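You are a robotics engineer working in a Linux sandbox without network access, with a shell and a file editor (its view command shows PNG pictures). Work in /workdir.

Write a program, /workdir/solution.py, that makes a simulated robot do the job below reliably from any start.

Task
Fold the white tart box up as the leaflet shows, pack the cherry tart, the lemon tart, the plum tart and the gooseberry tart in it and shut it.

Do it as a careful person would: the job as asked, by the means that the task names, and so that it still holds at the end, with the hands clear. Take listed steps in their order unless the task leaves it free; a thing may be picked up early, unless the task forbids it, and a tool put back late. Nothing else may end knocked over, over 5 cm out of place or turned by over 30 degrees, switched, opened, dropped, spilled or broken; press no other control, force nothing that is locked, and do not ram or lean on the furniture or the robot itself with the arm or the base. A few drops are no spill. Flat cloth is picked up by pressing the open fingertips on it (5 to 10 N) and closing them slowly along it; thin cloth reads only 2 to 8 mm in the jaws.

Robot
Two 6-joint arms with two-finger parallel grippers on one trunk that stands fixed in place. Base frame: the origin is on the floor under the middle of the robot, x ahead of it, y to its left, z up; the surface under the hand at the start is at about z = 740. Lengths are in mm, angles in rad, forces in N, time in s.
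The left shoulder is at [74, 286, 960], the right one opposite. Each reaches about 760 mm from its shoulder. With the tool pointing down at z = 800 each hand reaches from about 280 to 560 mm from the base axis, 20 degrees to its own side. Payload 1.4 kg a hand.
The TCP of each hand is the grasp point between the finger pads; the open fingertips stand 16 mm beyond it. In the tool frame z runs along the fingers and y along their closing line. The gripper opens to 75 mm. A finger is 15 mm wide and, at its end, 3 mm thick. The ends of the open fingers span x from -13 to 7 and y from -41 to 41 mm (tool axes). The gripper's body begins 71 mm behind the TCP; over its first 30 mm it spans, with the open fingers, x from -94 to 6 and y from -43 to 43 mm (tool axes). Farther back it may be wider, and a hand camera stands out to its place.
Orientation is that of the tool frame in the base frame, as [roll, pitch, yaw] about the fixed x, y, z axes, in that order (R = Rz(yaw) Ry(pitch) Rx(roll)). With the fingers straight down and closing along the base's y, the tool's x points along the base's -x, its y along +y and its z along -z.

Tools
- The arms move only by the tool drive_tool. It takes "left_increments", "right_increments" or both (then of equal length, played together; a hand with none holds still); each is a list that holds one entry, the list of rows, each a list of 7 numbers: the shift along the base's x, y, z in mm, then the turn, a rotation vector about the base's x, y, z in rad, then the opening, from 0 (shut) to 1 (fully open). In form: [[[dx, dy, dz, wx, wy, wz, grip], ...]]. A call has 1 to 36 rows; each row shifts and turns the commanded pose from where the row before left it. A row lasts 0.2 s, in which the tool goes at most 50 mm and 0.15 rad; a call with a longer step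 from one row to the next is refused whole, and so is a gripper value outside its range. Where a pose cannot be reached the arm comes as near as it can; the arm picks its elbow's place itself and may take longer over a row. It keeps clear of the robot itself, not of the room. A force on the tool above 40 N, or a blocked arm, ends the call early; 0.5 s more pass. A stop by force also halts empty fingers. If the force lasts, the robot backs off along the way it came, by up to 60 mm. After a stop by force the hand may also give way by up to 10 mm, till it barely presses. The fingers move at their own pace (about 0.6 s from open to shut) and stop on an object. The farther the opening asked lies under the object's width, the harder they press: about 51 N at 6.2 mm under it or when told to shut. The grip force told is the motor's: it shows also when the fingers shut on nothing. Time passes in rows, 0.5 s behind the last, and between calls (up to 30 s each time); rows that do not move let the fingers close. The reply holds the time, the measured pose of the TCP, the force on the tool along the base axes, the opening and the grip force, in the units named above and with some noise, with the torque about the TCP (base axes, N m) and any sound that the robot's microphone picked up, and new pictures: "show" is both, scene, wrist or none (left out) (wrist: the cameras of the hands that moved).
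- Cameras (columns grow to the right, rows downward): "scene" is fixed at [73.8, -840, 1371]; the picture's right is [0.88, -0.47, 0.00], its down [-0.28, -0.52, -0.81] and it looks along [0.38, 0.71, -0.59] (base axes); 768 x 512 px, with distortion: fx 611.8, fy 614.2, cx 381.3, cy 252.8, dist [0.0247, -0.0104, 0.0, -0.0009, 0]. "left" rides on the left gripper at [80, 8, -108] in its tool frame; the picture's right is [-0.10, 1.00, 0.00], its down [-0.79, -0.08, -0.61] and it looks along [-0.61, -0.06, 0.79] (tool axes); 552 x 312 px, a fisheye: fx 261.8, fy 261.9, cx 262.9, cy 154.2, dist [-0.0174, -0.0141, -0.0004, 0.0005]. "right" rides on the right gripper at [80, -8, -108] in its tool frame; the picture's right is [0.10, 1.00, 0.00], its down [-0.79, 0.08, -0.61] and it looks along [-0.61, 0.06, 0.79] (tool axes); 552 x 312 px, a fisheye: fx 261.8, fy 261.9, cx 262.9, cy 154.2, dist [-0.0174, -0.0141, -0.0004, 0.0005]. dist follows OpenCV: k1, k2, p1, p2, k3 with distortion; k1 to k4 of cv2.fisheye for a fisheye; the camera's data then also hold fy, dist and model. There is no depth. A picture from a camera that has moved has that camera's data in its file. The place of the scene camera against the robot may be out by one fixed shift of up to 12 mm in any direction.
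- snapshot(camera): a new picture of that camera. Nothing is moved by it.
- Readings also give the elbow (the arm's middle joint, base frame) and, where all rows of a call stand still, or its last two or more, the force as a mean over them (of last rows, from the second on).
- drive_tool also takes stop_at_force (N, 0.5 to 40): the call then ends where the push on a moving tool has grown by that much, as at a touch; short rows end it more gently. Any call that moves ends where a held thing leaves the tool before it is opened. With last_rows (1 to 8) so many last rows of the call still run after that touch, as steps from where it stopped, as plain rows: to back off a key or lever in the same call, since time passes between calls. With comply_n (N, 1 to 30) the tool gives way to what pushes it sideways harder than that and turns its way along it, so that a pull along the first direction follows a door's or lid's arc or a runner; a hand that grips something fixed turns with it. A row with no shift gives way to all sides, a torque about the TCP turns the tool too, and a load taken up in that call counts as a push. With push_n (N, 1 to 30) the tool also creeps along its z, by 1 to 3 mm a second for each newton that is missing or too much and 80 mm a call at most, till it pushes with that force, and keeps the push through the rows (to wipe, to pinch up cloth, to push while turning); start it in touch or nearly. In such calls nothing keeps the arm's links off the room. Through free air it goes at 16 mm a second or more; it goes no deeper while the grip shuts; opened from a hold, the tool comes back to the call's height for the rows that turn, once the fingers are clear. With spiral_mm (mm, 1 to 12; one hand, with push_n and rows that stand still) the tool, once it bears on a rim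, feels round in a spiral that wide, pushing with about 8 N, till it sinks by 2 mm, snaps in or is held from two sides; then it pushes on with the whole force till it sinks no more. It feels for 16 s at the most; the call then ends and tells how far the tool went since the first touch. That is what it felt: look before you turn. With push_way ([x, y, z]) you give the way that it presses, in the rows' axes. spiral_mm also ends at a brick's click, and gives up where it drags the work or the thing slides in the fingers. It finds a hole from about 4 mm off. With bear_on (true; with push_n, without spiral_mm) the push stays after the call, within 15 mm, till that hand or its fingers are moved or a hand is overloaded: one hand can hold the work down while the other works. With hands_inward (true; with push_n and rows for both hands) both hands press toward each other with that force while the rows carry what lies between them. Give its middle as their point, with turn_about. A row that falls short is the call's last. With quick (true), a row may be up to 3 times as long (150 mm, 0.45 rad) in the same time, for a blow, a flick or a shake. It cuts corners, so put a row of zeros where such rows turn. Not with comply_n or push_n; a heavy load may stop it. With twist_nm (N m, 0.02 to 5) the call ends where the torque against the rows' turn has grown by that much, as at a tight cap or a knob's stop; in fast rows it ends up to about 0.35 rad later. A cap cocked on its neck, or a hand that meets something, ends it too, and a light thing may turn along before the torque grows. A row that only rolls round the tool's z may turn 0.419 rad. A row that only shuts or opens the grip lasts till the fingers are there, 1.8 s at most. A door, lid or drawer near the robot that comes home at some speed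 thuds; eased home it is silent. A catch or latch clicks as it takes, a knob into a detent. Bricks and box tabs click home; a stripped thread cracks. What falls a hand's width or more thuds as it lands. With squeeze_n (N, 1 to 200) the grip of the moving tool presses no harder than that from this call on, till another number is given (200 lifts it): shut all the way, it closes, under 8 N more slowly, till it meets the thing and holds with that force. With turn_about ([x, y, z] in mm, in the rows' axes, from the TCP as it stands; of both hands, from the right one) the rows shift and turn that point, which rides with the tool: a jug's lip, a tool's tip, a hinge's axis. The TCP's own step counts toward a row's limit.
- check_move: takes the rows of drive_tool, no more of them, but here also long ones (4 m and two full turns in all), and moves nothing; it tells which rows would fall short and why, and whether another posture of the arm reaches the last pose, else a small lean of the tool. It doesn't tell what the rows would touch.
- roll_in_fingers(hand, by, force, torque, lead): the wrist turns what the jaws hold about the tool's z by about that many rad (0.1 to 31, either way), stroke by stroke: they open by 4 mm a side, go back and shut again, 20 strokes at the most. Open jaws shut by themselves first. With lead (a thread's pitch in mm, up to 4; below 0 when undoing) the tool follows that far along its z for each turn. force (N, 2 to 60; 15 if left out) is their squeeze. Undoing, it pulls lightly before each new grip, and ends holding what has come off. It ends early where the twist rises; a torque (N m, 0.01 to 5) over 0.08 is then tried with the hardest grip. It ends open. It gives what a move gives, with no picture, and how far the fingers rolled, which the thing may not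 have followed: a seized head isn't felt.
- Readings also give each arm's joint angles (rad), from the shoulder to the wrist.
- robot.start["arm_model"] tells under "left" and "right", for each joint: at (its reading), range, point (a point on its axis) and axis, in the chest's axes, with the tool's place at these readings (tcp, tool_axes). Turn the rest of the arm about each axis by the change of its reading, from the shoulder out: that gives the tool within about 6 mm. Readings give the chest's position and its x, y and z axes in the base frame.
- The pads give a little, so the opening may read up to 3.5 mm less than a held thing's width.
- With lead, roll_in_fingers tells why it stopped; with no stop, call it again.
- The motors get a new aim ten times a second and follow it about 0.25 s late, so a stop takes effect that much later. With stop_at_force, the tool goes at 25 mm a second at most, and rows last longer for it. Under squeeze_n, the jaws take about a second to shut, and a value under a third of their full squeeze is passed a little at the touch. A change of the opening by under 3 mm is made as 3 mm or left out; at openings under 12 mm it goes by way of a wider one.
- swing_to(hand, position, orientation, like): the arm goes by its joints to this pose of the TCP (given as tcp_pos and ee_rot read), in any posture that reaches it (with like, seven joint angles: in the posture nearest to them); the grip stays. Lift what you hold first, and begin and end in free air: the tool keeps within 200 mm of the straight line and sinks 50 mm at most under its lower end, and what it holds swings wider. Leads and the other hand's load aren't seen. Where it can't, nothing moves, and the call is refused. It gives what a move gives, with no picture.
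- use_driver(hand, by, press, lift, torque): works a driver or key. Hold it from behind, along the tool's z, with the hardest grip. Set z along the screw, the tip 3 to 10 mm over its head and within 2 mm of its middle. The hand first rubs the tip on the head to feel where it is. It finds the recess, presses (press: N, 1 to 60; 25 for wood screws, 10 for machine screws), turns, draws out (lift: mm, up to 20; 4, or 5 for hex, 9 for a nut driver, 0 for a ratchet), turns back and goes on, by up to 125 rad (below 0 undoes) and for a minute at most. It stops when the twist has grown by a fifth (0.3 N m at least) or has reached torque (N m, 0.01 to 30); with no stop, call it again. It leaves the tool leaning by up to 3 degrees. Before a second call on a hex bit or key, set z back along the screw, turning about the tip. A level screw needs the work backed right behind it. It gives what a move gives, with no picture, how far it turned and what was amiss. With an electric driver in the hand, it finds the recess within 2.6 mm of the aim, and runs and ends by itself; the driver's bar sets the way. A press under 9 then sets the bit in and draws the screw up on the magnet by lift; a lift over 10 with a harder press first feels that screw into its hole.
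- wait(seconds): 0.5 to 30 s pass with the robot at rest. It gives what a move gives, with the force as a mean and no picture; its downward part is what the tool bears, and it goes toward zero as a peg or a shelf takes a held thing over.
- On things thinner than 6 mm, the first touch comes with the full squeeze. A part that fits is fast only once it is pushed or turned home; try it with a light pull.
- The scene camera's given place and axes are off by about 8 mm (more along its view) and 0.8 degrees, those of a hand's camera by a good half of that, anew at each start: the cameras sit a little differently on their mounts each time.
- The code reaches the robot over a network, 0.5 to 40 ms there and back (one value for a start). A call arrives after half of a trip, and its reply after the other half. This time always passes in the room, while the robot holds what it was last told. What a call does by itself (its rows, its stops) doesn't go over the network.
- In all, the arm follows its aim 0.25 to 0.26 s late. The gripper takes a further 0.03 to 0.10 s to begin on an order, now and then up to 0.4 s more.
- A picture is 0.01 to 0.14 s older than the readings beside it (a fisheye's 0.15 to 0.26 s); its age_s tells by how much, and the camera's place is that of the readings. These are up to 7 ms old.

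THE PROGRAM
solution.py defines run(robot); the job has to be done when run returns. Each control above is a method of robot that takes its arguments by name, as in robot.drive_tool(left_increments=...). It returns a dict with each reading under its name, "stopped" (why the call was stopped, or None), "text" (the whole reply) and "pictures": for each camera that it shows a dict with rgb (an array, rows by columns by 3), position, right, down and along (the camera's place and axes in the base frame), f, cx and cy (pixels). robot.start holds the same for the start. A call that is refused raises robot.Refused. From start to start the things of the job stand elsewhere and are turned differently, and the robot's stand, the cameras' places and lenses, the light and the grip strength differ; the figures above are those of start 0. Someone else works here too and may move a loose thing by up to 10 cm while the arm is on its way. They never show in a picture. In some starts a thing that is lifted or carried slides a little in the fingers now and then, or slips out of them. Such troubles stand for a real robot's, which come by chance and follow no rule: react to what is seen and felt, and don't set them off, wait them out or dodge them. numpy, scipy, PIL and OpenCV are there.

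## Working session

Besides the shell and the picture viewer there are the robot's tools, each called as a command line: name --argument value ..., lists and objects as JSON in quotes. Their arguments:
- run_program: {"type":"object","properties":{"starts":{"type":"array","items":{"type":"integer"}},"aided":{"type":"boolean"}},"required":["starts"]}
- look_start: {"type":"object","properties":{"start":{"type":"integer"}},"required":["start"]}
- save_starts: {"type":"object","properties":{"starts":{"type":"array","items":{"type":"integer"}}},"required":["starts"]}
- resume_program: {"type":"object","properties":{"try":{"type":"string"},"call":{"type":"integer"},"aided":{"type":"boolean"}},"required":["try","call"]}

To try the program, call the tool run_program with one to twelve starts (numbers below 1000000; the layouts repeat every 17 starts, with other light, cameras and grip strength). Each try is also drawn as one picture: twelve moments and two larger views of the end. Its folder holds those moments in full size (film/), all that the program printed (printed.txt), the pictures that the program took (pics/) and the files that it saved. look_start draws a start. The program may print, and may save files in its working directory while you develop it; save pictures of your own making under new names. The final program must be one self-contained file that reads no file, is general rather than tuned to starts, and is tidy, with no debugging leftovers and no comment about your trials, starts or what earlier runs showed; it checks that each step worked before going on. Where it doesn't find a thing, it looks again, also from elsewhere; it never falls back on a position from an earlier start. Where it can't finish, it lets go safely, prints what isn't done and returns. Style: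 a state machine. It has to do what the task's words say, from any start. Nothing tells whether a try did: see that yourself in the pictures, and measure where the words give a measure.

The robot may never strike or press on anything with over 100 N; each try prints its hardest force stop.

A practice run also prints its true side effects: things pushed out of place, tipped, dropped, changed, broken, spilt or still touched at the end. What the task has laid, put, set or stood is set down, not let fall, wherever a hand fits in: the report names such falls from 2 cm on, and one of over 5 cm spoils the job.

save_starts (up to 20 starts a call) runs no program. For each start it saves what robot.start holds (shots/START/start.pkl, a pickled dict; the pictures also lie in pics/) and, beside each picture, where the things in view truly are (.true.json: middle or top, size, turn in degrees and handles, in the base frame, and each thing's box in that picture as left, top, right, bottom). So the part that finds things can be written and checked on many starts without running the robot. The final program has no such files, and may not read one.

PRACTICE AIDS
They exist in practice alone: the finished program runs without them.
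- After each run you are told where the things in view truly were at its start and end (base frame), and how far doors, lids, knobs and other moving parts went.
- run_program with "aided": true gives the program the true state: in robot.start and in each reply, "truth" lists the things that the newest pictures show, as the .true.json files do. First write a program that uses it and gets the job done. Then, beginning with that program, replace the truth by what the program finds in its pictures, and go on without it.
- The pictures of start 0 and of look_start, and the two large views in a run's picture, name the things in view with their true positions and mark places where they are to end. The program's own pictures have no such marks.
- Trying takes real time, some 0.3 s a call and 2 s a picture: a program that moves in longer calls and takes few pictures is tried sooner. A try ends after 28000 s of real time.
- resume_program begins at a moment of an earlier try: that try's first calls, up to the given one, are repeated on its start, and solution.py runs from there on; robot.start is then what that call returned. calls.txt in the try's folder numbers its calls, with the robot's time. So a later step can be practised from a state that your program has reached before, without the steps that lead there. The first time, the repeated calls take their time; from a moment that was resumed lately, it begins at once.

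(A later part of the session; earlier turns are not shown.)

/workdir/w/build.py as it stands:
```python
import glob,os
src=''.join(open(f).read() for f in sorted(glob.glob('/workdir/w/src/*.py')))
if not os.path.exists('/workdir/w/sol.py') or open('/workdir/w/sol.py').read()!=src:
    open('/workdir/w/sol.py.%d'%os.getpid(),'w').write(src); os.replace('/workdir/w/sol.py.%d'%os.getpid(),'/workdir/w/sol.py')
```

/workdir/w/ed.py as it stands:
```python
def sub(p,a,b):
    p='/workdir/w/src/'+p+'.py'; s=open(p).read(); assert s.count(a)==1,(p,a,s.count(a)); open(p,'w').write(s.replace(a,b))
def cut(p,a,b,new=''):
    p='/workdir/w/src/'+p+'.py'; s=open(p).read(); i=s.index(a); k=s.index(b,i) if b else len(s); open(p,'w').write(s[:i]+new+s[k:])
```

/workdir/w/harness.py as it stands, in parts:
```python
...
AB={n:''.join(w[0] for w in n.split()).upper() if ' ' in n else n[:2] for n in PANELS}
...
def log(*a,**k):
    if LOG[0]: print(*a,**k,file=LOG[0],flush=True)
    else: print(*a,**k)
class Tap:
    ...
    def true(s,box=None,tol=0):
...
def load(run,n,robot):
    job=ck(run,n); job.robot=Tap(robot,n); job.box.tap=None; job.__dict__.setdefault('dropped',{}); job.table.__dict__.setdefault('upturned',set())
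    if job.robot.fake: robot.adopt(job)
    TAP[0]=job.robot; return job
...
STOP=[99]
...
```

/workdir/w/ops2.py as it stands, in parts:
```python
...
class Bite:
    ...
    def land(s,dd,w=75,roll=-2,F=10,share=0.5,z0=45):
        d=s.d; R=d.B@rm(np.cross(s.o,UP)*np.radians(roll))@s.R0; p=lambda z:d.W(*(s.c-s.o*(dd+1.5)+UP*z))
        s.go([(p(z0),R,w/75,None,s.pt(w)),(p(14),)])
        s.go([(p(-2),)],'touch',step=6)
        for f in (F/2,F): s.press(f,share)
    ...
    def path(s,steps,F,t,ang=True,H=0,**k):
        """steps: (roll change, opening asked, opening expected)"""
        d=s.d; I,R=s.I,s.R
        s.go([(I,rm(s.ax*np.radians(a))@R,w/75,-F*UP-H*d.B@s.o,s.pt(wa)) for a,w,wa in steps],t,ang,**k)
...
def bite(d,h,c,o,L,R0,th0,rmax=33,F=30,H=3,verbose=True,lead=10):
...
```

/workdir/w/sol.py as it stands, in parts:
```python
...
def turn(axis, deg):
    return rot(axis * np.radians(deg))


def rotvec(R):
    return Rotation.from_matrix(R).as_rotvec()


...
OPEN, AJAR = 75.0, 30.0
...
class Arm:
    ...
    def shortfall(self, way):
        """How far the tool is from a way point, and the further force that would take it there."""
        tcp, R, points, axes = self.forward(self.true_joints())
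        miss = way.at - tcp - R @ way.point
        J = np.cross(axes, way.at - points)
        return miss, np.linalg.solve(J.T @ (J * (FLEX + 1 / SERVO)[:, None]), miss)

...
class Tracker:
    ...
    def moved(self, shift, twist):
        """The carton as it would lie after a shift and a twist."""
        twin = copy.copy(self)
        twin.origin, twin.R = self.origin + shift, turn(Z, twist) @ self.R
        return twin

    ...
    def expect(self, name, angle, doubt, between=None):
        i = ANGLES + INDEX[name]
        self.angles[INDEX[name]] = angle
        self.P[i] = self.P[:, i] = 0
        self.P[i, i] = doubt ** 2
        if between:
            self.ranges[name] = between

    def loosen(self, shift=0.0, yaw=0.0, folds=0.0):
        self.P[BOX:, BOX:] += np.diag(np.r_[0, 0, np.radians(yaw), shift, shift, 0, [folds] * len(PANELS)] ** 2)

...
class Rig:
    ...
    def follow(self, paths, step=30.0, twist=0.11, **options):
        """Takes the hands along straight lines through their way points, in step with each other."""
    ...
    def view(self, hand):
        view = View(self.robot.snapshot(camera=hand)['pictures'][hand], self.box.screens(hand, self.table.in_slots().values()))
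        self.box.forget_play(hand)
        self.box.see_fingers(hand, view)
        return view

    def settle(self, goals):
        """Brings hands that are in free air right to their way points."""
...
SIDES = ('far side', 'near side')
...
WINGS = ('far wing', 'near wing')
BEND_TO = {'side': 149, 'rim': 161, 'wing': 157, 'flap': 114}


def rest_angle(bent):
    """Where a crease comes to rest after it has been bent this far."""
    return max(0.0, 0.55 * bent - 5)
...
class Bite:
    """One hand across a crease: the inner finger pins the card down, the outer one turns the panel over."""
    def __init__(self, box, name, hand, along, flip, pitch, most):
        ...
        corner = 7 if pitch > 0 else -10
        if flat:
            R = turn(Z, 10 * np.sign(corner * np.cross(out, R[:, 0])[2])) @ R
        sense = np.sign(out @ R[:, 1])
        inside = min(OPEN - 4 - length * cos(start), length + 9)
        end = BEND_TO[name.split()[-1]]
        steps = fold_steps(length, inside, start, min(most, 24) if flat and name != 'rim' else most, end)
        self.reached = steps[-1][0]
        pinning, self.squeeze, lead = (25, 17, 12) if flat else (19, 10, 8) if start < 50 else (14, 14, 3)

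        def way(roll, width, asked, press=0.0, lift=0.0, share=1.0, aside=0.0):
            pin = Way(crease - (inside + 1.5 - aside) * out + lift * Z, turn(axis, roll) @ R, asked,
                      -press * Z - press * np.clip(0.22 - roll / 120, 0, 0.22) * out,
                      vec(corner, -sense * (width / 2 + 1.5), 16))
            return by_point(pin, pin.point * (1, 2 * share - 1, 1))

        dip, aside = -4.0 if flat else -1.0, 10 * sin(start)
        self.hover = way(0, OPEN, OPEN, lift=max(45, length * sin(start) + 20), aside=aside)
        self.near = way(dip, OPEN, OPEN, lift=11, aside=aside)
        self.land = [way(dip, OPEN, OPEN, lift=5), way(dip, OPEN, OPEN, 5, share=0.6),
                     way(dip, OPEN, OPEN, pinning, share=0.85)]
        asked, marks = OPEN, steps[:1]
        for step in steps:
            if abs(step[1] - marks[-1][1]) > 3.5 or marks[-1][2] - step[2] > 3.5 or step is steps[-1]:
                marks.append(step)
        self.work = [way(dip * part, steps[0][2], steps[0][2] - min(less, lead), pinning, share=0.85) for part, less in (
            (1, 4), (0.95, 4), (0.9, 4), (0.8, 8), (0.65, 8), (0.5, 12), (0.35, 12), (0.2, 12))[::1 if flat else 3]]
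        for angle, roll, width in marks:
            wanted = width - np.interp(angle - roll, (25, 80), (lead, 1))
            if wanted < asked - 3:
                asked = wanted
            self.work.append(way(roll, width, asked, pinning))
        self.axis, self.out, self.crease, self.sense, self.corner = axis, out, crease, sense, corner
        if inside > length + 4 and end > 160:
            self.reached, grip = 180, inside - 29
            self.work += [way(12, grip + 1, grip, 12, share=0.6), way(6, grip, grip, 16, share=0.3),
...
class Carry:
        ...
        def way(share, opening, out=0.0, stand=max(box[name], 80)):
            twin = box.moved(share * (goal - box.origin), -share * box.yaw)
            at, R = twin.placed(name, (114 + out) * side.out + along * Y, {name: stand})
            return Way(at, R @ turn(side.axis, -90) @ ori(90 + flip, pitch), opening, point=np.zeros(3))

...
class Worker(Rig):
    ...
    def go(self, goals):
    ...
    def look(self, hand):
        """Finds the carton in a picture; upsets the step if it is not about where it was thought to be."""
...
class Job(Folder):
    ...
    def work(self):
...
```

```bash
cd /workdir/w; export OMP_NUM_THREADS=1 OPENBLAS_NUM_THREADS=1; grep -A3 "fold the far wing" /workdir/runs/103_start111/log.txt | grep -v "^--" | cut -c1-150 | awk '!s[$0]++' | head -50; cat x11.py; python x11.py 103s111 514 534 far_wing | cut -c1-200
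```

```text
#499 t1099 fold the far wing
    room 19 far wing(right,-208,0,5,38)
    #506 r q0.85 (366 -17 y6) d(+17 +6 +0.5)
#514 t1130 fold the far wing
    #516 r q0.85 (365 -16 y5) d(+15 +6 +1.9)
#524 t1148 fold the far wing
    #526 r q0.81 (365 -16 y5) d(+16 +5 +1.6)
#534 t1166 fold the far wing
    #536 r q0.87 (364 -16 y5) d(+15 +6 +1.4)
#544 t1183 fold the far wing
    #546 r q0.85 (363 -16 y5) d(+16 +5 +1.0)
#553 t1200 fold the far wing
    #555 r q0.88 (362 -16 y4) d(+16 +6 +1.7)
#563 t1218 fold the far wing
    #565 r q0.86 (362 -16 y4) d(+16 +5 +1.6)
#573 t1236 fold the far wing
    #575 r q0.86 (362 -16 y4) d(+16 +5 +1.1)
#583 t1254 fold the far wing
    #585 r q0.86 (361 -16 y3) d(+17 +5 +1.9)
#593 t1272 fold the far wing
    #595 r q0.87 (361 -16 y3) d(+17 +6 +1.8) FW=3/3
#600 t1288 fold the far wing
    #602 r q0.85 (361 -16 y3) d(+16 +5 +1.8) FW=15/20
    #609 >> stopped in row 22 (right hand): the arm was blocked (hand on something outside); the commanded pose is now the measured one 
#614 t1310 fold the far wing
    #616 r q0.78 (356 -11 y2) d(+16 +5 +1.2) FW=35/37
#625 t1354 fold the far wing
    #627 r q0.77 (356 -11 y2) d(+16 +6 +1.0) fr=?/92 FBE=90/88 FW=91/92
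#627 t1355 fold the near wing
    room 23 near wing(right,-208,180,-5,38)
from harness import *
a=sys.argv[1:]; last=None
for n,name,k,r in calls(a[0].replace('s','_start')):
    if int(a[1])<=n<=int(a[2]) and 't' in r:
        T={t['name'].replace('white tart box','').strip() or 'box':t for t in r.get('truth') or []}; T={SH.get(k_,k_):t for k_,t in T.items()}
        b=T.get('box'); f=lambda v:','.join('%.0f'%x for x in v)
        hs=[h for h in HANDS if h+'_increments' in k]
        st=(b and '%s y%.0f%s'%(f(b['centre'][:2]),b['yaw']%360-180,' t%d'%b['tilt'] if b['tilt'] else ''),' '.join('%s=%.0f'%(AB[x],T[x]['now']) if x in AB else '%s%s'%(x[0],f(T[x]['centre'])) for x in [y.replace('_',' ') for y in a[3:]] if x in T))
        print(n,*['%s%d %s w%.0f F%s'%(h[0],len(k[h+'_increments'][0]),f(r[h+'_tcp_pos']),r[h+'_opening'],f(r[h+'_force'])) for h in hs] or [name],*(st if st!=last else ()),r.get('heard') or '',(r.get('stopped') or '')[11:60]); last=st
514 r23 475,-225,829 w75 F-0,-0,-1 365,-14 y5 FW=0  
515 r3 476,-219,806 w75 F0,0,0  
517 r2 472,-220,804 w75 F-1,-1,0  
518 r2 474,-220,770 w75 F-2,0,-0  
519 r1 475,-223,766 w75 F2,1,-1  
520 r1 473,-224,768 w75 F1,0,-1  
521 r1 475,-222,770 w75 F2,0,-0  
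522 r13 464,-223,757 w75 F-1,1,28  
523 r16 455,-225,758 w59 F2,-0,21  
524 r24 476,-223,832 w75 F0,1,-1  
525 r3 474,-218,808 w75 F-1,-1,-0  
527 r2 474,-225,805 w75 F-1,-1,-0  
528 r2 472,-225,772 w75 F-2,-0,0  
529 r1 476,-224,768 w75 F-2,0,-0  
530 r1 476,-224,768 w75 F-1,0,-0  
531 r1 473,-223,768 w75 F2,-0,0  
532 r13 462,-224,756 w74 F-1,1,30 364,-14 y5 FW=-0  
533 r16 454,-226,758 w58 F1,-0,24 365,-14 y5 FW=0  
534 r24 471,-226,828 w75 F1,-0,-0 364,-14 y5 FW=0  
```

```bash
cd /workdir/w; cat > /workdir/solution.py <<'E'
import sys; sys.path.insert(0,'/workdir/w')
from harness import *
def run(robot):
    j=load('103_start111',524,robot); box=j.box; hand='right'; t=j.robot
    for shift in (0,4,8):
        plan=Bite(box,'far wing',*j.bite.variant); j.go({hand:plan.hover}); j.look(hand)
        if box['far wing']>7: break
        plan=Bite(box.moved(shift*plan.out,0),'far wing',*j.bite.variant)
        j.follow({hand:[plan.hover]}); j.settle({hand:plan.near}); j.view(hand)
        j.follow({hand:plan.land},step=8); j.view(hand); log('landed',shift,t.n,j.arms[hand].shortfall(plan.land[-1])[0],t.true())
        j.follow({hand:plan.work},step=8,squeeze_n=plan.squeeze); j.view(hand); log('worked',t.n,t.true())
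        j.follow({hand:plan.leave},step=10,squeeze_n=200); box.loosen(shift=5,yaw=2,folds=.5); box.expect('far wing',15,10,(0,35))
E
```

```text
(no output)
```

resume_program --try "103_start111" --call 524 --aided true

```text
start 111: the program ran to its end; ended at 1203 s after 39 calls; force stops 1, the hardest at 40 N; side effects: none; picture: runs/105_start111/film.png
truly, at the start (base frame, mm): white tart box middle [417.0, 9.0, 741.0], turned -163.0 degrees; cherry tart middle [307.0, 273.0, 750.0], turned 173.0 degrees; white tart box inside top [418.0, 8.0, 743.0], turned -163.0 degrees; lemon tart middle [459.0, 341.0, 750.0], turned -108.0 degrees; plum tart middle [340.0, -315.0, 750.0], turned 61.0 degrees; gooseberry tart middle [498.0, -465.0, 750.0], turned 66.0 degrees; white tart box right front ear middle [282.0, 85.0, 741.0], turned to -0.0 degrees (shut 90.0, open 0.0); white tart box wall top middle [375.0, 144.0, 741.0], turned to -0.0 degrees (shut 90.0, open 0.0); white tart box inner wall middle [367.0, 171.0, 741.0], turned to -0.0 degrees (shut 90.0, open 0.0); white tart box front wall middle [384.0, 116.0, 741.0], turned to -0.0 degrees (shut 90.0, open 0.0); white tart box right side middle [315.0, -23.0, 741.0], turned to -0.0 degrees (shut 90.0, open 0.0); white tart box left front ear middle [486.0, 148.0, 741.0], turned to -0.0 degrees (shut 90.0, open 0.0); white tart box right back ear middle [349.0, -129.0, 741.0], turned to 0.0 degrees (shut 90.0, open 0.0); white tart box right lid wing middle [391.0, -232.0, 741.0], turned to 0.0 degrees (shut 90.0, open 0.0); white tart box left side middle [520.0, 41.0, 741.0], turned to -0.0 degrees (shut 90.0, open 0.0); white tart box back wall middle [451.0, -98.0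, 741.0], turned to -0.0 degrees (shut 90.0, open 0.0)
truly, at the end (base frame, mm): white tart box middle [365.0, -14.0, 742.0], turned -175.0 degrees; cherry tart middle [307.0, 273.0, 750.0], turned 173.0 degrees; white tart box inside top [365.0, -16.0, 743.0], turned -175.0 degrees; lemon tart middle [459.0, 341.0, 750.0], turned -108.0 degrees; plum tart middle [396.0, -427.0, 750.0], turned 44.0 degrees; gooseberry tart middle [498.0, -465.0, 750.0], turned 66.0 degrees; white tart box left lid wing middle [480.0, -228.0, 742.0], turned to 0.1 degrees (shut 90.0, open 0.0); white tart box lid middle [383.0, -233.0, 741.0], turned to 0.0 degrees (shut 90.0, open 0.0); white tart box left back ear middle [425.0, -93.0, 767.0], turned to 89.8 degrees (shut 90.0, open 0.0); white tart box back wall middle [374.0, -126.0, 742.0], turned to -0.0 degrees (shut 90.0, open 0.0); white tart box lid flap middle [392.0, -335.0, 742.0], turned to 0.1 degrees (shut 90.0, open 0.0); white tart box right back ear middle [319.0, -102.0, 767.0], turned to 90.1 degrees (shut 90.0, open 0.0); white tart box right lid wing middle [287.0, -244.0, 742.0], turned to 0.1 degrees (shut 90.0, open 0.0); white tart box left side middle [446.0, -8.0, 767.0], turned to 89.2 degrees (shut 90.0, open 0.0); leaflet middle [713.0, -184.0, 873.0], turned -80.0 degrees; white tart box right side middle [283.0, -21.0, 767.0], turned to 89.1 degrees (shut 90.0, open 0.0)
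truly, parts that move: white tart box right front ear turns from 90 (shut) to 0 (open) degrees: -0 at the start, -0 to 151.8 on the way, 89.6 at the end; white tart box wall top turns from 90 (shut) to 0 (open) degrees: -0 at the start, -0.1 to 89.7 on the way, 88.1 at the end; white tart box inner wall turns from 90 (shut) to 0 (open) degrees: -0 at the start, -0 to 128.4 on the way, 91 at the end; white tart box front wall turns from 90 (shut) to 0 (open) degrees: -0 at the start, -1.4 to 90.8 on the way, 89.4 at the end; white tart box right side turns from 90 (shut) to 0 (open) degrees: -0 at the start, -0 to 131.5 on the way, 89.1 at the end; white tart box left front ear turns from 90 (shut) to 0 (open) degrees: -0 at the start, -2.8 to 151 on the way, 89.6 at the end; white tart box right back ear turns from 90 (shut) to 0 (open) degrees: 0 at the start, 0 to 151.4 on the way, 90.1 at the end; white tart box right lid wing turns from 90 (shut) to 0 (open) degrees: 0 at the start, 0 to 0.1 on the way, 0.1 at the end
```

```bash
cd /workdir/w; export OMP_NUM_THREADS=1 OPENBLAS_NUM_THREADS=1; cat /workdir/runs/105_start111/log.txt | cut -c1-170; cat x26.py; ls /workdir/runs/105_start111/look_* | sed 's/.*look_//' | tr '\n' ' '
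```

```text
    #526 r q0.82 (365 -16 y5) d(+16 +5 +1.6) fr=?/88 ri=?/81 in=?/99 NS=89/89 NFE=?/90 NBE=90/90 FS=89/88 FFE=?/90 FBE=90/89
landed 0 534 [ 5.6  1.8 -2.4] (365 -16 y5) fr=? ri=? in=? NFE=? FFE=?
worked 536 (365 -16 y5)
    #539 r q0.85 (364 -16 y5) d(+15 +6 +1.2) fr=?/88 ri=?/81 in=?/99 NFE=?/90 FFE=?/90
landed 4 547 [ 4.5  1.8 -2.6] (364 -16 y5) fr=? ri=? in=? NFE=? FFE=?
worked 549 (365 -16 y5)
    #552 r q0.83 (364 -16 y5) d(+16 +6 +1.1) fr=?/88 ri=?/81 in=?/99 NFE=?/90 FFE=?/90
landed 8 560 [ 3.5  1.4 -1.9] (364 -16 y5) fr=? ri=? in=? NFE=? FFE=?
worked 562 (365 -17 y5)
from harness import *
run=sys.argv[1].replace('s','_start'); ims=[]
for n in sys.argv[2:]:
    _,hand,box,pic,T,fresh=pickle.load(open('/workdir/runs/%s/look_%s.pkl'%(run,n),'rb')); im=pic['rgb'].copy(); cv2.putText(im,n,(5,20),0,0.6,(255,0,0),2); ims.append(im)
ims+=[ims[0]*0]*(-len(ims)%2)
cv2.imwrite('m.png',np.vstack([np.hstack(ims[i:i+2]) for i in range(0,len(ims),2)])[...,::-1])
526.pkl 532.pkl 534.pkl 536.pkl 539.pkl 545.pkl 547.pkl 549.pkl 552.pkl 558.pkl 560.pkl 562.pkl 
```

```bash
cd /workdir/w; export OMP_NUM_THREADS=1 OPENBLAS_NUM_THREADS=1; python x26.py 105s111 532 534 536 558 560 562
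```

```text
(no output)
```

View /workdir/w/m.png

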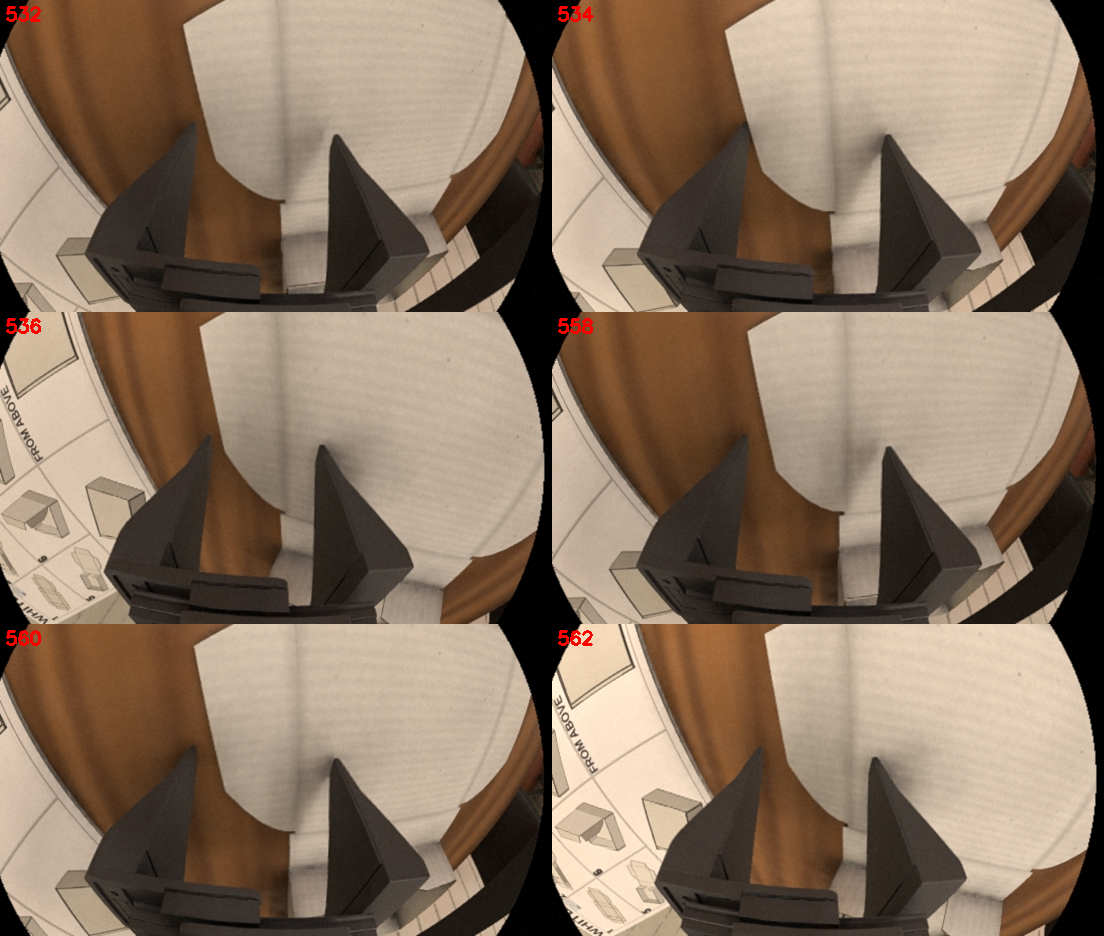

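```bash
cd /workdir/w; cat > /workdir/solution.py <<'E'
import sys; sys.path.insert(0,'/workdir/w')
from harness import *
def run(robot):
    j=load('103_start111',524,robot); box=j.box; hand='right'; t=j.robot
    for tilt in (3,-3,-6):
        plan=Bite(box,'far wing',*j.bite.variant); j.go({hand:plan.hover}); j.look(hand)
        if box['far wing']>7: break
        plan=Bite(box,'far wing',*j.bite.variant)
        f=lambda w:w._replace(R=turn(plan.axis,tilt)@w.R)
        j.follow({hand:[plan.hover]}); j.settle({hand:f(plan.near)})
        j.follow({hand:[f(w) for w in plan.land]},step=8); j.view(hand); log('landed',tilt,t.n,j.arms[hand].shortfall(plan.land[-1])[0],t.true())
        j.follow({hand:[f(w) for w in plan.work[:5]]},step=8,squeeze_n=plan.squeeze); j.view(hand); log('shut',t.n,t.true(),j.arms[hand].opening,j.arms[hand].grip)
        j.follow({hand:[f(w) for w in plan.work[5:]]},step=8,squeeze_n=plan.squeeze); j.view(hand); log('worked',t.n,t.true(),j.arms[hand].opening,j.arms[hand].grip)
        j.follow({hand:plan.leave},step=10,squeeze_n=200); box.loosen(shift=5,yaw=2,folds=.5); box.expect('far wing',15,10,(0,35))
E
```

```text
(no output)
```

resume_program --try "103_start111" --call 524 --aided true

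```text
start 111: the program ran to its end; ended at 1205 s after 42 calls; force stops 0; side effects: none; picture: runs/106_start111/film.png
truly, at the start (base frame, mm): white tart box middle [417.0, 9.0, 741.0], turned -163.0 degrees; cherry tart middle [307.0, 273.0, 750.0], turned 173.0 degrees; white tart box inside top [418.0, 8.0, 743.0], turned -163.0 degrees; lemon tart middle [459.0, 341.0, 750.0], turned -108.0 degrees; plum tart middle [340.0, -315.0, 750.0], turned 61.0 degrees; gooseberry tart middle [498.0, -465.0, 750.0], turned 66.0 degrees; white tart box right front ear middle [282.0, 85.0, 741.0], turned to -0.0 degrees (shut 90.0, open 0.0); white tart box wall top middle [375.0, 144.0, 741.0], turned to -0.0 degrees (shut 90.0, open 0.0); white tart box inner wall middle [367.0, 171.0, 741.0], turned to -0.0 degrees (shut 90.0, open 0.0); white tart box front wall middle [384.0, 116.0, 741.0], turned to -0.0 degrees (shut 90.0, open 0.0); white tart box right side middle [315.0, -23.0, 741.0], turned to -0.0 degrees (shut 90.0, open 0.0); white tart box left front ear middle [486.0, 148.0, 741.0], turned to -0.0 degrees (shut 90.0, open 0.0); white tart box right back ear middle [349.0, -129.0, 741.0], turned to 0.0 degrees (shut 90.0, open 0.0); white tart box right lid wing middle [391.0, -232.0, 741.0], turned to 0.0 degrees (shut 90.0, open 0.0); white tart box left side middle [520.0, 41.0, 741.0], turned to -0.0 degrees (shut 90.0, open 0.0); white tart box back wall middle [451.0, -98.0, 741.0], turned to -0.0 degrees (shut 90.0, open 0.0)
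truly, at the end (base frame, mm): white tart box middle [359.0, -13.0, 742.0], turned -177.0 degrees; cherry tart middle [307.0, 273.0, 750.0], turned 173.0 degrees; white tart box inside top [359.0, -15.0, 743.0], turned -177.0 degrees; lemon tart middle [459.0, 341.0, 750.0], turned -108.0 degrees; plum tart middle [396.0, -427.0, 750.0], turned 44.0 degrees; gooseberry tart middle [498.0, -465.0, 750.0], turned 66.0 degrees; white tart box left lid wing middle [469.0, -230.0, 742.0], turned to 0.1 degrees (shut 90.0, open 0.0); white tart box lid middle [372.0, -232.0, 741.0], turned to 0.0 degrees (shut 90.0, open 0.0); white tart box left back ear middle [417.0, -93.0, 767.0], turned to 89.8 degrees (shut 90.0, open 0.0); white tart box back wall middle [365.0, -125.0, 742.0], turned to -0.0 degrees (shut 90.0, open 0.0); white tart box lid flap middle [378.0, -334.0, 742.0], turned to 0.1 degrees (shut 90.0, open 0.0); white tart box right back ear middle [310.0, -99.0, 767.0], turned to 90.1 degrees (shut 90.0, open 0.0); white tart box right lid wing middle [275.0, -241.0, 742.0], turned to 0.1 degrees (shut 90.0, open 0.0); white tart box left side middle [441.0, -8.0, 767.0], turned to 89.2 degrees (shut 90.0, open 0.0); leaflet middle [713.0, -184.0, 873.0], turned -80.0 degrees; white tart box right side middle [277.0, -18.0, 767.0], turned to 89.1 degrees (shut 90.0, open 0.0)
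truly, parts that move: white tart box right front ear turns from 90 (shut) to 0 (open) degrees: -0 at the start, -0 to -0 on the way, -0 at the end; white tart box wall top turns from 90 (shut) to 0 (open) degrees: -0 at the start, -0 to -0 on the way, -0 at the end; white tart box inner wall turns from 90 (shut) to 0 (open) degrees: -0 at the start, -0 to -0 on the way, -0 at the end; white tart box front wall turns from 90 (shut) to 0 (open) degrees: -0 at the start, -0 to -0 on the way, -0 at the end; white tart box right side turns from 90 (shut) to 0 (open) degrees: -0 at the start, -0 to 89.1 on the way, 89.1 at the end; white tart box left front ear turns from 90 (shut) to 0 (open) degrees: -0 at the start, -0 to -0 on the way, -0 at the end; white tart box right back ear turns from 90 (shut) to 0 (open) degrees: 0 at the start, 0 to 90.1 on the way, 90.1 at the end; white tart box right lid wing turns from 90 (shut) to 0 (open) degrees: 0 at the start, 0 to 0.1 on the way, 0.1 at the end
```

```bash
cat /workdir/runs/106_start111/log.txt | cut -c1-170
```

```text
    #526 r q0.85 (365 -16 y5) d(+15 +6 +1.8) fr=?/88 ri=?/81 in=?/99 NS=89/89 NFE=?/90 NBE=90/90 FS=89/89 FFE=?/90 FBE=90/89
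landed 3 533 [ 5.8  1.6 -4.7] (365 -16 y5) fr=? ri=? in=? NFE=? FFE=?
shut 535 (365 -16 y5) 62.7 0.0
worked 537 (365 -16 y5) 58.9 0.1
    #540 r q0.86 (364 -16 y5) d(+16 +6 +1.1) fr=?/88 ri=?/81 in=?/99 NFE=?/90 FFE=?/90
landed -3 547 [ 3.1  1.  -5.6] (364 -16 y5) fr=? ri=? in=? NFE=? FFE=?
shut 549 (364 -16 y5) 64.3 0.1
worked 551 (364 -16 y5) 57.8 0.1
    #554 r q0.87 (361 -16 y4) d(+17 +6 +1.5) fr=?/88 ri=?/81 in=?/99 NFE=?/90 FFE=?/90
landed -6 561 [ 0.9  0.2 -8.5] (361 -16 y4) fr=? ri=? in=? NFE=? FFE=?
shut 563 (361 -16 y4) 64.2 0.1
worked 565 (361 -16 y4) 59.4 0.0
```

```bash
cd /workdir/w; export OMP_NUM_THREADS=1 OPENBLAS_NUM_THREADS=1; python x26.py 106s111 533 535 547 549 561 563
```

```text
(no output)
```

View /workdir/w/m.png

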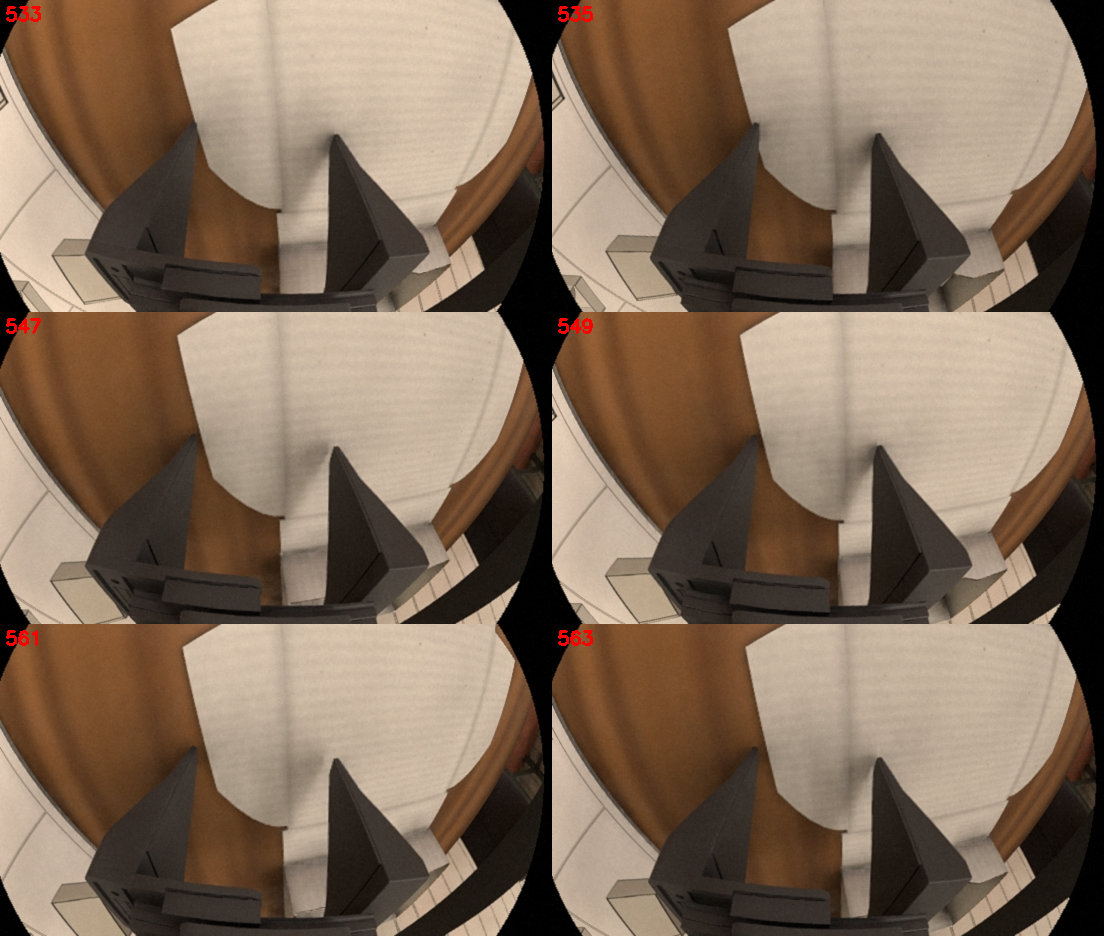

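```bash
cd /workdir/w; cat > /workdir/solution.py <<'E'
import sys; sys.path.insert(0,'/workdir/w')
from harness import *
def trial(j,name,hand,variant,tilt,sched,tag):
    box=j.box; t=j.robot; arm=j.arms[hand]
    plan=Bite(box,name,*variant); j.go({hand:plan.hover}); j.look(hand)
    plan=Bite(box,name,*variant)
    f=lambda w,d=0:w._replace(R=turn(plan.axis,tilt+d)@w.R)
    j.follow({hand:[plan.hover]}); j.settle({hand:f(plan.near)})
    j.follow({hand:[f(w) for w in plan.land]},step=8)
    w0=plan.work[0]; width=w0.opening+4
    j.follow({hand:[f(w0,d+4)._replace(opening=width-less) for d,less in sched]+[f(w0,9)._replace(opening=width-sched[-1][1])]},step=8,squeeze_n=plan.squeeze)
    g,o=arm.grip,arm.opening; j.view(hand); log('RES',tag,tilt,'angle %.1f'%t.T[name]['now'],'grip',g,'open',o,t.true())
    j.follow({hand:[f(w0,5)._replace(opening=OPEN)]*2+plan.leave[-4:]},step=10,squeeze_n=200); box.loosen(shift=5,yaw=2,folds=.5)
A=[(-4,4),(-3.8,4),(-3.6,4),(-3.2,8),(-2.6,8),(-2,12),(-1.4,12),(-.8,12)]
B=[(-4,4),(-3.8,4),(-3.6,4),(-3.2,8),(-2.6,8),(-2,12),(-1.4,12),(-.8,16),(-.2,16),(.4,20),(1,20),(1.6,20)]
def run(robot):
    j=load('103_start111',524,robot); v=j.bite.variant
    for tilt in (0,1.5,-1.5,3,-3):
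        for tag,s in (('A',A),('B',B)): trial(j,'far wing','right',v,tilt,s,tag)
E
```

```text
(no output)
```

resume_program --try "103_start111" --call 524 --aided true

```text
start 111: the program ran to its end; ended at 1307 s after 107 calls; force stops 0; side effects: none; picture: runs/107_start111/film.png
truly, at the start (base frame, mm): white tart box middle [417.0, 9.0, 741.0], turned -163.0 degrees; cherry tart middle [307.0, 273.0, 750.0], turned 173.0 degrees; white tart box inside top [418.0, 8.0, 743.0], turned -163.0 degrees; lemon tart middle [459.0, 341.0, 750.0], turned -108.0 degrees; plum tart middle [340.0, -315.0, 750.0], turned 61.0 degrees; gooseberry tart middle [498.0, -465.0, 750.0], turned 66.0 degrees; white tart box right front ear middle [282.0, 85.0, 741.0], turned to -0.0 degrees (shut 90.0, open 0.0); white tart box wall top middle [375.0, 144.0, 741.0], turned to -0.0 degrees (shut 90.0, open 0.0); white tart box inner wall middle [367.0, 171.0, 741.0], turned to -0.0 degrees (shut 90.0, open 0.0); white tart box front wall middle [384.0, 116.0, 741.0], turned to -0.0 degrees (shut 90.0, open 0.0); white tart box right side middle [315.0, -23.0, 741.0], turned to -0.0 degrees (shut 90.0, open 0.0); white tart box left front ear middle [486.0, 148.0, 741.0], turned to -0.0 degrees (shut 90.0, open 0.0); white tart box right back ear middle [349.0, -129.0, 741.0], turned to 0.0 degrees (shut 90.0, open 0.0); white tart box right lid wing middle [391.0, -232.0, 741.0], turned to 0.0 degrees (shut 90.0, open 0.0); white tart box left side middle [520.0, 41.0, 741.0], turned to -0.0 degrees (shut 90.0, open 0.0); white tart box back wall middle [451.0, -98.0, 741.0], turned to -0.0 degrees (shut 90.0, open 0.0)
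truly, at the end (base frame, mm): white tart box middle [355.0, -14.0, 742.0], turned -176.0 degrees; cherry tart middle [307.0, 273.0, 750.0], turned 173.0 degrees; white tart box inside top [355.0, -15.0, 743.0], turned -176.0 degrees; lemon tart middle [459.0, 341.0, 750.0], turned -108.0 degrees; plum tart middle [396.0, -427.0, 750.0], turned 44.0 degrees; gooseberry tart middle [498.0, -465.0, 750.0], turned 66.0 degrees; white tart box left lid wing middle [466.0, -230.0, 742.0], turned to 0.4 degrees (shut 90.0, open 0.0); white tart box lid middle [369.0, -233.0, 741.0], turned to 0.0 degrees (shut 90.0, open 0.0); white tart box left back ear middle [413.0, -94.0, 767.0], turned to 89.8 degrees (shut 90.0, open 0.0); white tart box back wall middle [362.0, -126.0, 742.0], turned to -0.0 degrees (shut 90.0, open 0.0); white tart box lid flap middle [375.0, -335.0, 742.0], turned to 0.1 degrees (shut 90.0, open 0.0); white tart box right back ear middle [307.0, -100.0, 767.0], turned to 90.1 degrees (shut 90.0, open 0.0); white tart box right lid wing middle [272.0, -242.0, 742.0], turned to 0.1 degrees (shut 90.0, open 0.0); white tart box left side middle [437.0, -9.0, 767.0], turned to 89.2 degrees (shut 90.0, open 0.0); leaflet middle [713.0, -184.0, 873.0], turned -80.0 degrees; white tart box right side middle [273.0, -19.0, 767.0], turned to 89.1 degrees (shut 90.0, open 0.0)
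truly, parts that move: white tart box right front ear turns from 90 (shut) to 0 (open) degrees: -0 at the start, -0 to -0 on the way, -0 at the end; white tart box wall top turns from 90 (shut) to 0 (open) degrees: -0 at the start, -0 to -0 on the way, -0 at the end; white tart box inner wall turns from 90 (shut) to 0 (open) degrees: -0 at the start, -0 to -0 on the way, -0 at the end; white tart box front wall turns from 90 (shut) to 0 (open) degrees: -0 at the start, -0 to -0 on the way, -0 at the end; white tart box right side turns from 90 (shut) to 0 (open) degrees: -0 at the start, -0 to 89.1 on the way, 89.1 at the end; white tart box left front ear turns from 90 (shut) to 0 (open) degrees: -0 at the start, -0 to -0 on the way, -0 at the end; white tart box right back ear turns from 90 (shut) to 0 (open) degrees: 0 at the start, 0 to 90.1 on the way, 90.1 at the end; white tart box right lid wing turns from 90 (shut) to 0 (open) degrees: 0 at the start, 0 to 0.1 on the way, 0.1 at the end
```

```bash
grep RES /workdir/runs/107_start111/log.txt | cut -c1-170
```

```text
RES A 0 angle 12.1 grip 10.8 open 64.6 (365 -17 y5) fr=? ri=? in=? NFE=? FFE=? FW=12
RES B 0 angle 11.5 grip 13.1 open 63.0 (364 -16 y5) fr=? ri=? in=? NFE=? FFE=? FW=12
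RES A 1.5 angle 13.2 grip 9.8 open 68.5 (363 -16 y5) fr=? ri=? in=? NFE=? FFE=? FW=13
RES B 1.5 angle 0.1 grip 0.1 open 50.1 (363 -16 y5) fr=? ri=? in=? NFE=? FFE=?
RES A -1.5 angle 0.1 grip 0.1 open 59.8 (362 -16 y5) fr=? ri=? in=? NFE=? FFE=?
RES B -1.5 angle 8.1 grip 12.2 open 57.0 (360 -17 y4) fr=? ri=? in=? NFE=? FFE=? FW=8
RES A 3 angle 0.0 grip 0.1 open 58.7 (359 -16 y4) fr=? ri=? in=? NFE=? FFE=? FW=0
RES B 3 angle 14.2 grip 15.8 open 73.1 (358 -16 y4) fr=? ri=? in=? NFE=? FFE=? FW=14
RES A -3 angle 0.5 grip 0.0 open 57.9 (358 -16 y4) fr=? ri=? in=? NFE=? FFE=? FBE=90
RES B -3 angle 7.2 grip 14.4 open 55.7 (356 -16 y4) fr=? ri=? in=? NFE=? FFE=? FBE=90 FW=7
```

```bash
cd /workdir/w; export OMP_NUM_THREADS=1 OPENBLAS_NUM_THREADS=1; cat > x31.py <<'E'
from harness import *
tot=Counter(); allb=Counter(); N=0
for d in sorted(glob.glob('/workdir/runs/%s_start*'%sys.argv[1])):
    n=max(int(f.split('_')[-1][:-4]) for f in glob.glob(d+'/ck_*.pkl')); j=pickle.load(open(d+'/ck_%d.pkl'%n,'rb')); c=Counter(); a=Counter(); N+=1
    for k,v in j.bitten.items():
        a[k[0]]+=v
        if k[-1]==0: c[k[0]]+=v
    tot+=c; allb+=a; print(d[-3:],' '.join('%s %d/%d'%(AB[k],c[k],a[k]) for k in (*SIDES,'rim',*WINGS,'flap')))
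print('mean',' '.join('%s %.1f/%.1f'%(AB[k],tot[k]/N,allb[k]/N) for k in (*SIDES,'rim',*WINGS,'flap')))
E
python x31.py 103
```

```text
103 FS 1/3 NS 1/3 ri 1/5 FW 1/3 NW 1/3 fl 1/3
104 FS 1/3 NS 1/3 ri 1/3 FW 1/3 NW 1/3 fl 1/3
105 FS 2/5 NS 1/7 ri 1/6 FW 8/10 NW 2/4 fl 1/5
106 FS 1/4 NS 1/7 ri 1/4 FW 1/3 NW 1/3 fl 1/4
107 FS 2/6 NS 2/7 ri 1/4 FW 2/4 NW 1/4 fl 1/5
108 FS 2/7 NS 2/4 ri 2/4 FW 3/5 NW 3/5 fl 1/5
109 FS 2/6 NS 2/8 ri 2/6 FW 4/6 NW 1/3 fl 1/5
110 FS 1/5 NS 1/3 ri 2/5 FW 1/3 NW 1/3 fl 1/2
111 FS 4/9 NS 2/5 ri 2/4 FW 10/12 NW 4/7 fl 1/4
112 FS 8/13 NS 1/5 ri 1/5 FW 1/3 NW 1/3 fl 1/3
113 FS 2/5 NS 1/5 ri 1/4 FW 1/6 NW 1/2 fl 1/3
114 FS 2/5 NS 1/6 ri 1/5 FW 2/5 NW 2/4 fl 1/3
mean FS 2.3/5.9 NS 1.3/5.2 ri 1.3/4.6 FW 2.9/5.2 NW 1.6/3.7 fl 1.0/3.8
```

```bash
cd /workdir/w; cat > /workdir/w/e1.py <<'E'
from ed import *
sub('d_plan',"""        pinning, self.squeeze, lead = (25, 17, 12) if flat else (19, 10, 8) if start < 50 else (14, 14, 3)
""","""        pinning, self.squeeze, lead = ((25, 17, 12 if name == 'rim' else 19) if flat
                                       else (19, 10, 8) if start < 50 else (14, 14, 3))
""")
sub('d_plan',"""        self.work = [way(dip * part, steps[0][2], steps[0][2] - min(less, lead), pinning, share=0.85) for part, less in (
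            (1, 4), (0.95, 4), (0.9, 4), (0.8, 8), (0.65, 8), (0.5, 12), (0.35, 12), (0.2, 12))[::1 if flat else 3]]
""","""        self.work = [way(dip * part, steps[0][2], steps[0][2] - min(less, lead), pinning, share=0.85)
                     for part, less in (CATCH if flat else CATCH[:7:3])]
""")
sub('d_plan',"""BEND_TO = {'side': 149, 'rim': 161, 'wing': 157, 'flap': 114}
""","""BEND_TO = {'side': 149, 'rim': 161, 'wing': 157, 'flap': 114}
# To catch an edge, the outer finger comes off the table bit by bit while the jaws close: share of the dip, and mm.
CATCH = ((1, 4), (0.95, 4), (0.9, 4), (0.8, 8), (0.65, 8), (0.5, 12), (0.35, 12), (0.2, 15.5), (0.05, 15.5), (-0.1, 19),
         (-0.25, 19))
""")
E
python e1.py; cat > /workdir/solution.py <<'E'
import sys; sys.path.insert(0,'/workdir/w')
from harness import *
def run(robot):
    j=load('103_start111',524,robot); STOP[0]=j.stage+2; j.work()
E
```

```text
(no output)
```

resume_program --try "103_start111" --call 524 --aided true

```text
start 111: the program ran to its end; ended at 1535 s after 174 calls; force stops 0; side effects: none; picture: runs/108_start111/film.png
truly, at the start (base frame, mm): white tart box middle [417.0, 9.0, 741.0], turned -163.0 degrees; cherry tart middle [307.0, 273.0, 750.0], turned 173.0 degrees; white tart box inside top [418.0, 8.0, 743.0], turned -163.0 degrees; lemon tart middle [459.0, 341.0, 750.0], turned -108.0 degrees; plum tart middle [340.0, -315.0, 750.0], turned 61.0 degrees; gooseberry tart middle [498.0, -465.0, 750.0], turned 66.0 degrees; white tart box right front ear middle [282.0, 85.0, 741.0], turned to -0.0 degrees (shut 90.0, open 0.0); white tart box wall top middle [375.0, 144.0, 741.0], turned to -0.0 degrees (shut 90.0, open 0.0); white tart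 box inner wall middle [367.0, 171.0, 741.0], turned to -0.0 degrees (shut 90.0, open 0.0); white tart box front wall middle [384.0, 116.0, 741.0], turned to -0.0 degrees (shut 90.0, open 0.0); white tart box right side middle [315.0, -23.0, 741.0], turned to -0.0 degrees (shut 90.0, open 0.0); white tart box left front ear middle [486.0, 148.0, 741.0], turned to -0.0 degrees (shut 90.0, open 0.0); white tart box right back ear middle [349.0, -129.0, 741.0], turned to 0.0 degrees (shut 90.0, open 0.0); white tart box right lid wing middle [391.0, -232.0, 741.0], turned to 0.0 degrees (shut 90.0, open 0.0); white tart box left side middle [520.0, 41.0, 741.0], turned to -0.0 degrees (shut 90.0, open 0.0); white tart box back wall middle [451.0, -98.0, 741.0], turned to -0.0 degrees (shut 90.0, open 0.0)
truly, at the end (base frame, mm): white tart box middle [356.0, -13.0, 742.0], turned -179.0 degrees; cherry tart middle [307.0, 273.0, 750.0], turned 173.0 degrees; white tart box inside top [356.0, -15.0, 743.0], turned -179.0 degrees; lemon tart middle [459.0, 341.0, 750.0], turned -108.0 degrees; plum tart middle [396.0, -427.0, 750.0], turned 44.0 degrees; gooseberry tart middle [498.0, -465.0, 750.0], turned 66.0 degrees; white tart box lid flap middle [361.0, -335.0, 742.0], turned to 0.1 degrees (shut 90.0, open 0.0); white tart box right lid wing middle [280.0, -237.0, 761.0], turned to 82.1 degrees (shut 90.0, open 0.0); white tart box lid middle [359.0, -232.0, 741.0], turned to 0.0 degrees (shut 90.0, open 0.0); white tart box left lid wing middle [436.0, -235.0, 761.0], turned to 90.5 degrees (shut 90.0, open 0.0); white tart box right back ear middle [304.0, -97.0, 767.0], turned to 90.0 degrees (shut 90.0, open 0.0); white tart box back wall middle [358.0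, -125.0, 742.0], turned to -0.1 degrees (shut 90.0, open 0.0); white tart box wall top middle [355.0, 70.0, 793.0], turned to 88.0 degrees (shut 90.0, open 0.0); white tart box front wall middle [355.0, 74.0, 767.0], turned to 89.4 degrees (shut 90.0, open 0.0); white tart box inner wall middle [355.0, 66.0, 768.0], turned to 91.2 degrees (shut 90.0, open 0.0); white tart box left back ear middle [410.0, -96.0, 767.0], turned to 89.8 degrees (shut 90.0, open 0.0)
truly, parts that move: white tart box right front ear turns from 90 (shut) to 0 (open) degrees: -0 at the start, -0 to -0 on the way, -0 at the end; white tart box wall top turns from 90 (shut) to 0 (open) degrees: -0 at the start, -0 to 88.1 on the way, 88 at the end; white tart box inner wall turns from 90 (shut) to 0 (open) degrees: -0 at the start, -0 to 91.2 on the way, 91.2 at the end; white tart box front wall turns from 90 (shut) to 0 (open) degrees: -0 at the start, -0 to 89.4 on the way, 89.4 at the end; white tart box right side turns from 90 (shut) to 0 (open) degrees: -0 at the start, -0 to 89.1 on the way, 89.1 at the end; white tart box left front ear turns from 90 (shut) to 0 (open) degrees: -0 at the start, -0 to -0 on the way, -0 at the end; white tart box right back ear turns from 90 (shut) to 0 (open) degrees: 0 at the start, 0 to 90.1 on the way, 90 at the end; white tart box right lid wing turns from 90 (shut) to 0 (open) degrees: 0 at the start, 0 to 146.1 on the way, 82.1 at the end
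Stopped: dev stop. Not done: fold the flap, crease the back wall, raise the lid, pack the tarts, shut the lid.
```

```bash
cat /workdir/runs/108_start111/log.txt | cut -c1-170
```

```text
#524 t1148 fold the far wing
    #526 r q0.83 (365 -16 y5) d(+15 +5 +1.6) fr=?/88 ri=?/81 in=?/99 NS=89/89 NFE=?/90 NBE=90/90 FS=89/89 FFE=?/90 FBE=90/89
#534 t1166 fold the far wing
    #536 r q0.86 (364 -16 y5) d(+15 +6 +1.5)
#544 t1185 fold the far wing
    #546 r q0.84 (364 -16 y5) d(+14 +4 +1.4)
#554 t1204 fold the far wing
    #556 r q0.84 (363 -16 y4) d(+16 +5 +1.5)
#564 t1222 fold the far wing
    #566 r q0.87 (363 -17 y4) d(+16 +5 +1.3)
#574 t1241 fold the far wing
    #576 r q0.86 (362 -17 y3) d(+16 +5 +1.8)
#584 t1260 fold the far wing
    #586 r q0.86 (362 -17 y3) d(+16 +5 +1.4)
#594 t1278 fold the far wing
    #596 r q0.85 (362 -17 y3) d(+16 +5 +1.4)
#604 t1297 fold the far wing
    #606 r q0.83 (362 -17 y3) d(+16 +5 +1.2)
#614 t1316 fold the far wing
    #616 r q0.85 (360 -16 y2) d(+14 +3 +1.3) FW=15/18
    #623 >> stopped in row 13 (right hand): the arm was blocked (hand on something outside); the commanded pose is now the measured one 
#628 t1335 fold the far wing
    #630 r q0.78 (359 -15 y1) d(+17 +5 +1.6) FW=34/36
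#639 t1379 fold the far wing
    #641 r q0.78 (359 -15 y1) d(+18 +5 +1.0) FW=91/83!
#641 t1380 fold the near wing
    room 23 near wing(right,-208,180,-5,38)
    #645 r q0.74 (359 -15 y1) d(+18 +7 +1.2) in=91/99! FW=91/84
#651 t1405 fold the near wing
    #653 r q0.83 (358 -15 y1) d(+16 +8 +1.3) in=91/99!
#659 t1422 fold the near wing
    #661 r q0.85 (356 -15 y1) d(+17 +8 +1.1) in=91/99! NW=14/18 FW=91/87
#669 t1439 fold the near wing
    #671 r q0.85 (357 -15 y1) d(+16 +7 +1.3) in=91/99! NW=33/36
#680 t1483 fold the near wing
    #682 r q0.83 (356 -15 y1) d(+17 +7 +1.2) in=91/99! NW=81/82
#691 t1525 fold the near wing
    #693 r q0.79 (356 -15 y1) d(+16 +8 +1.3) in=91/99!
```

```bash
cd /workdir/w; cat > /workdir/solution.py <<'E'
import sys; sys.path.insert(0,'/workdir/w')
from harness import *
def trial(j,name,hand,variant,k,tag=''):
    box=j.box; t=j.robot; arm=j.arms[hand]
    plan=Bite(box,name,*variant); j.go({hand:plan.hover}); j.look(hand)
    plan=Bite(box,name,*variant)
    j.follow({hand:[plan.hover]}); j.settle({hand:plan.near})
    j.follow({hand:plan.land},step=8)
    j.follow({hand:plan.work[:11+k]},step=8,squeeze_n=plan.squeeze); w=plan.work[:11+k][-1]
    g,o=arm.grip,arm.opening; j.view(hand); log('RES',k,len(plan.work),t.n,'roll %.1f'%np.degrees(rotvec(w.R@plan.work[11].R.T)@plan.axis),'asked %.0f'%w.opening,'angle %.1f'%t.T[name]['now'],'grip',g,'open',o,t.true(),'short',arm.shortfall(w)[0])
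    j.follow({hand:[w._replace(opening=OPEN)]*2+plan.leave[-4:]},step=10,squeeze_n=200); box.loosen(shift=5,yaw=2,folds=.5)
def run(robot):
    j=load('103_start111',524,robot); v=j.bite.variant
    for k in (0,1,2,2,3,3,4,5): trial(j,'far wing','right',v,k)
E
```

```text
(no output)
```

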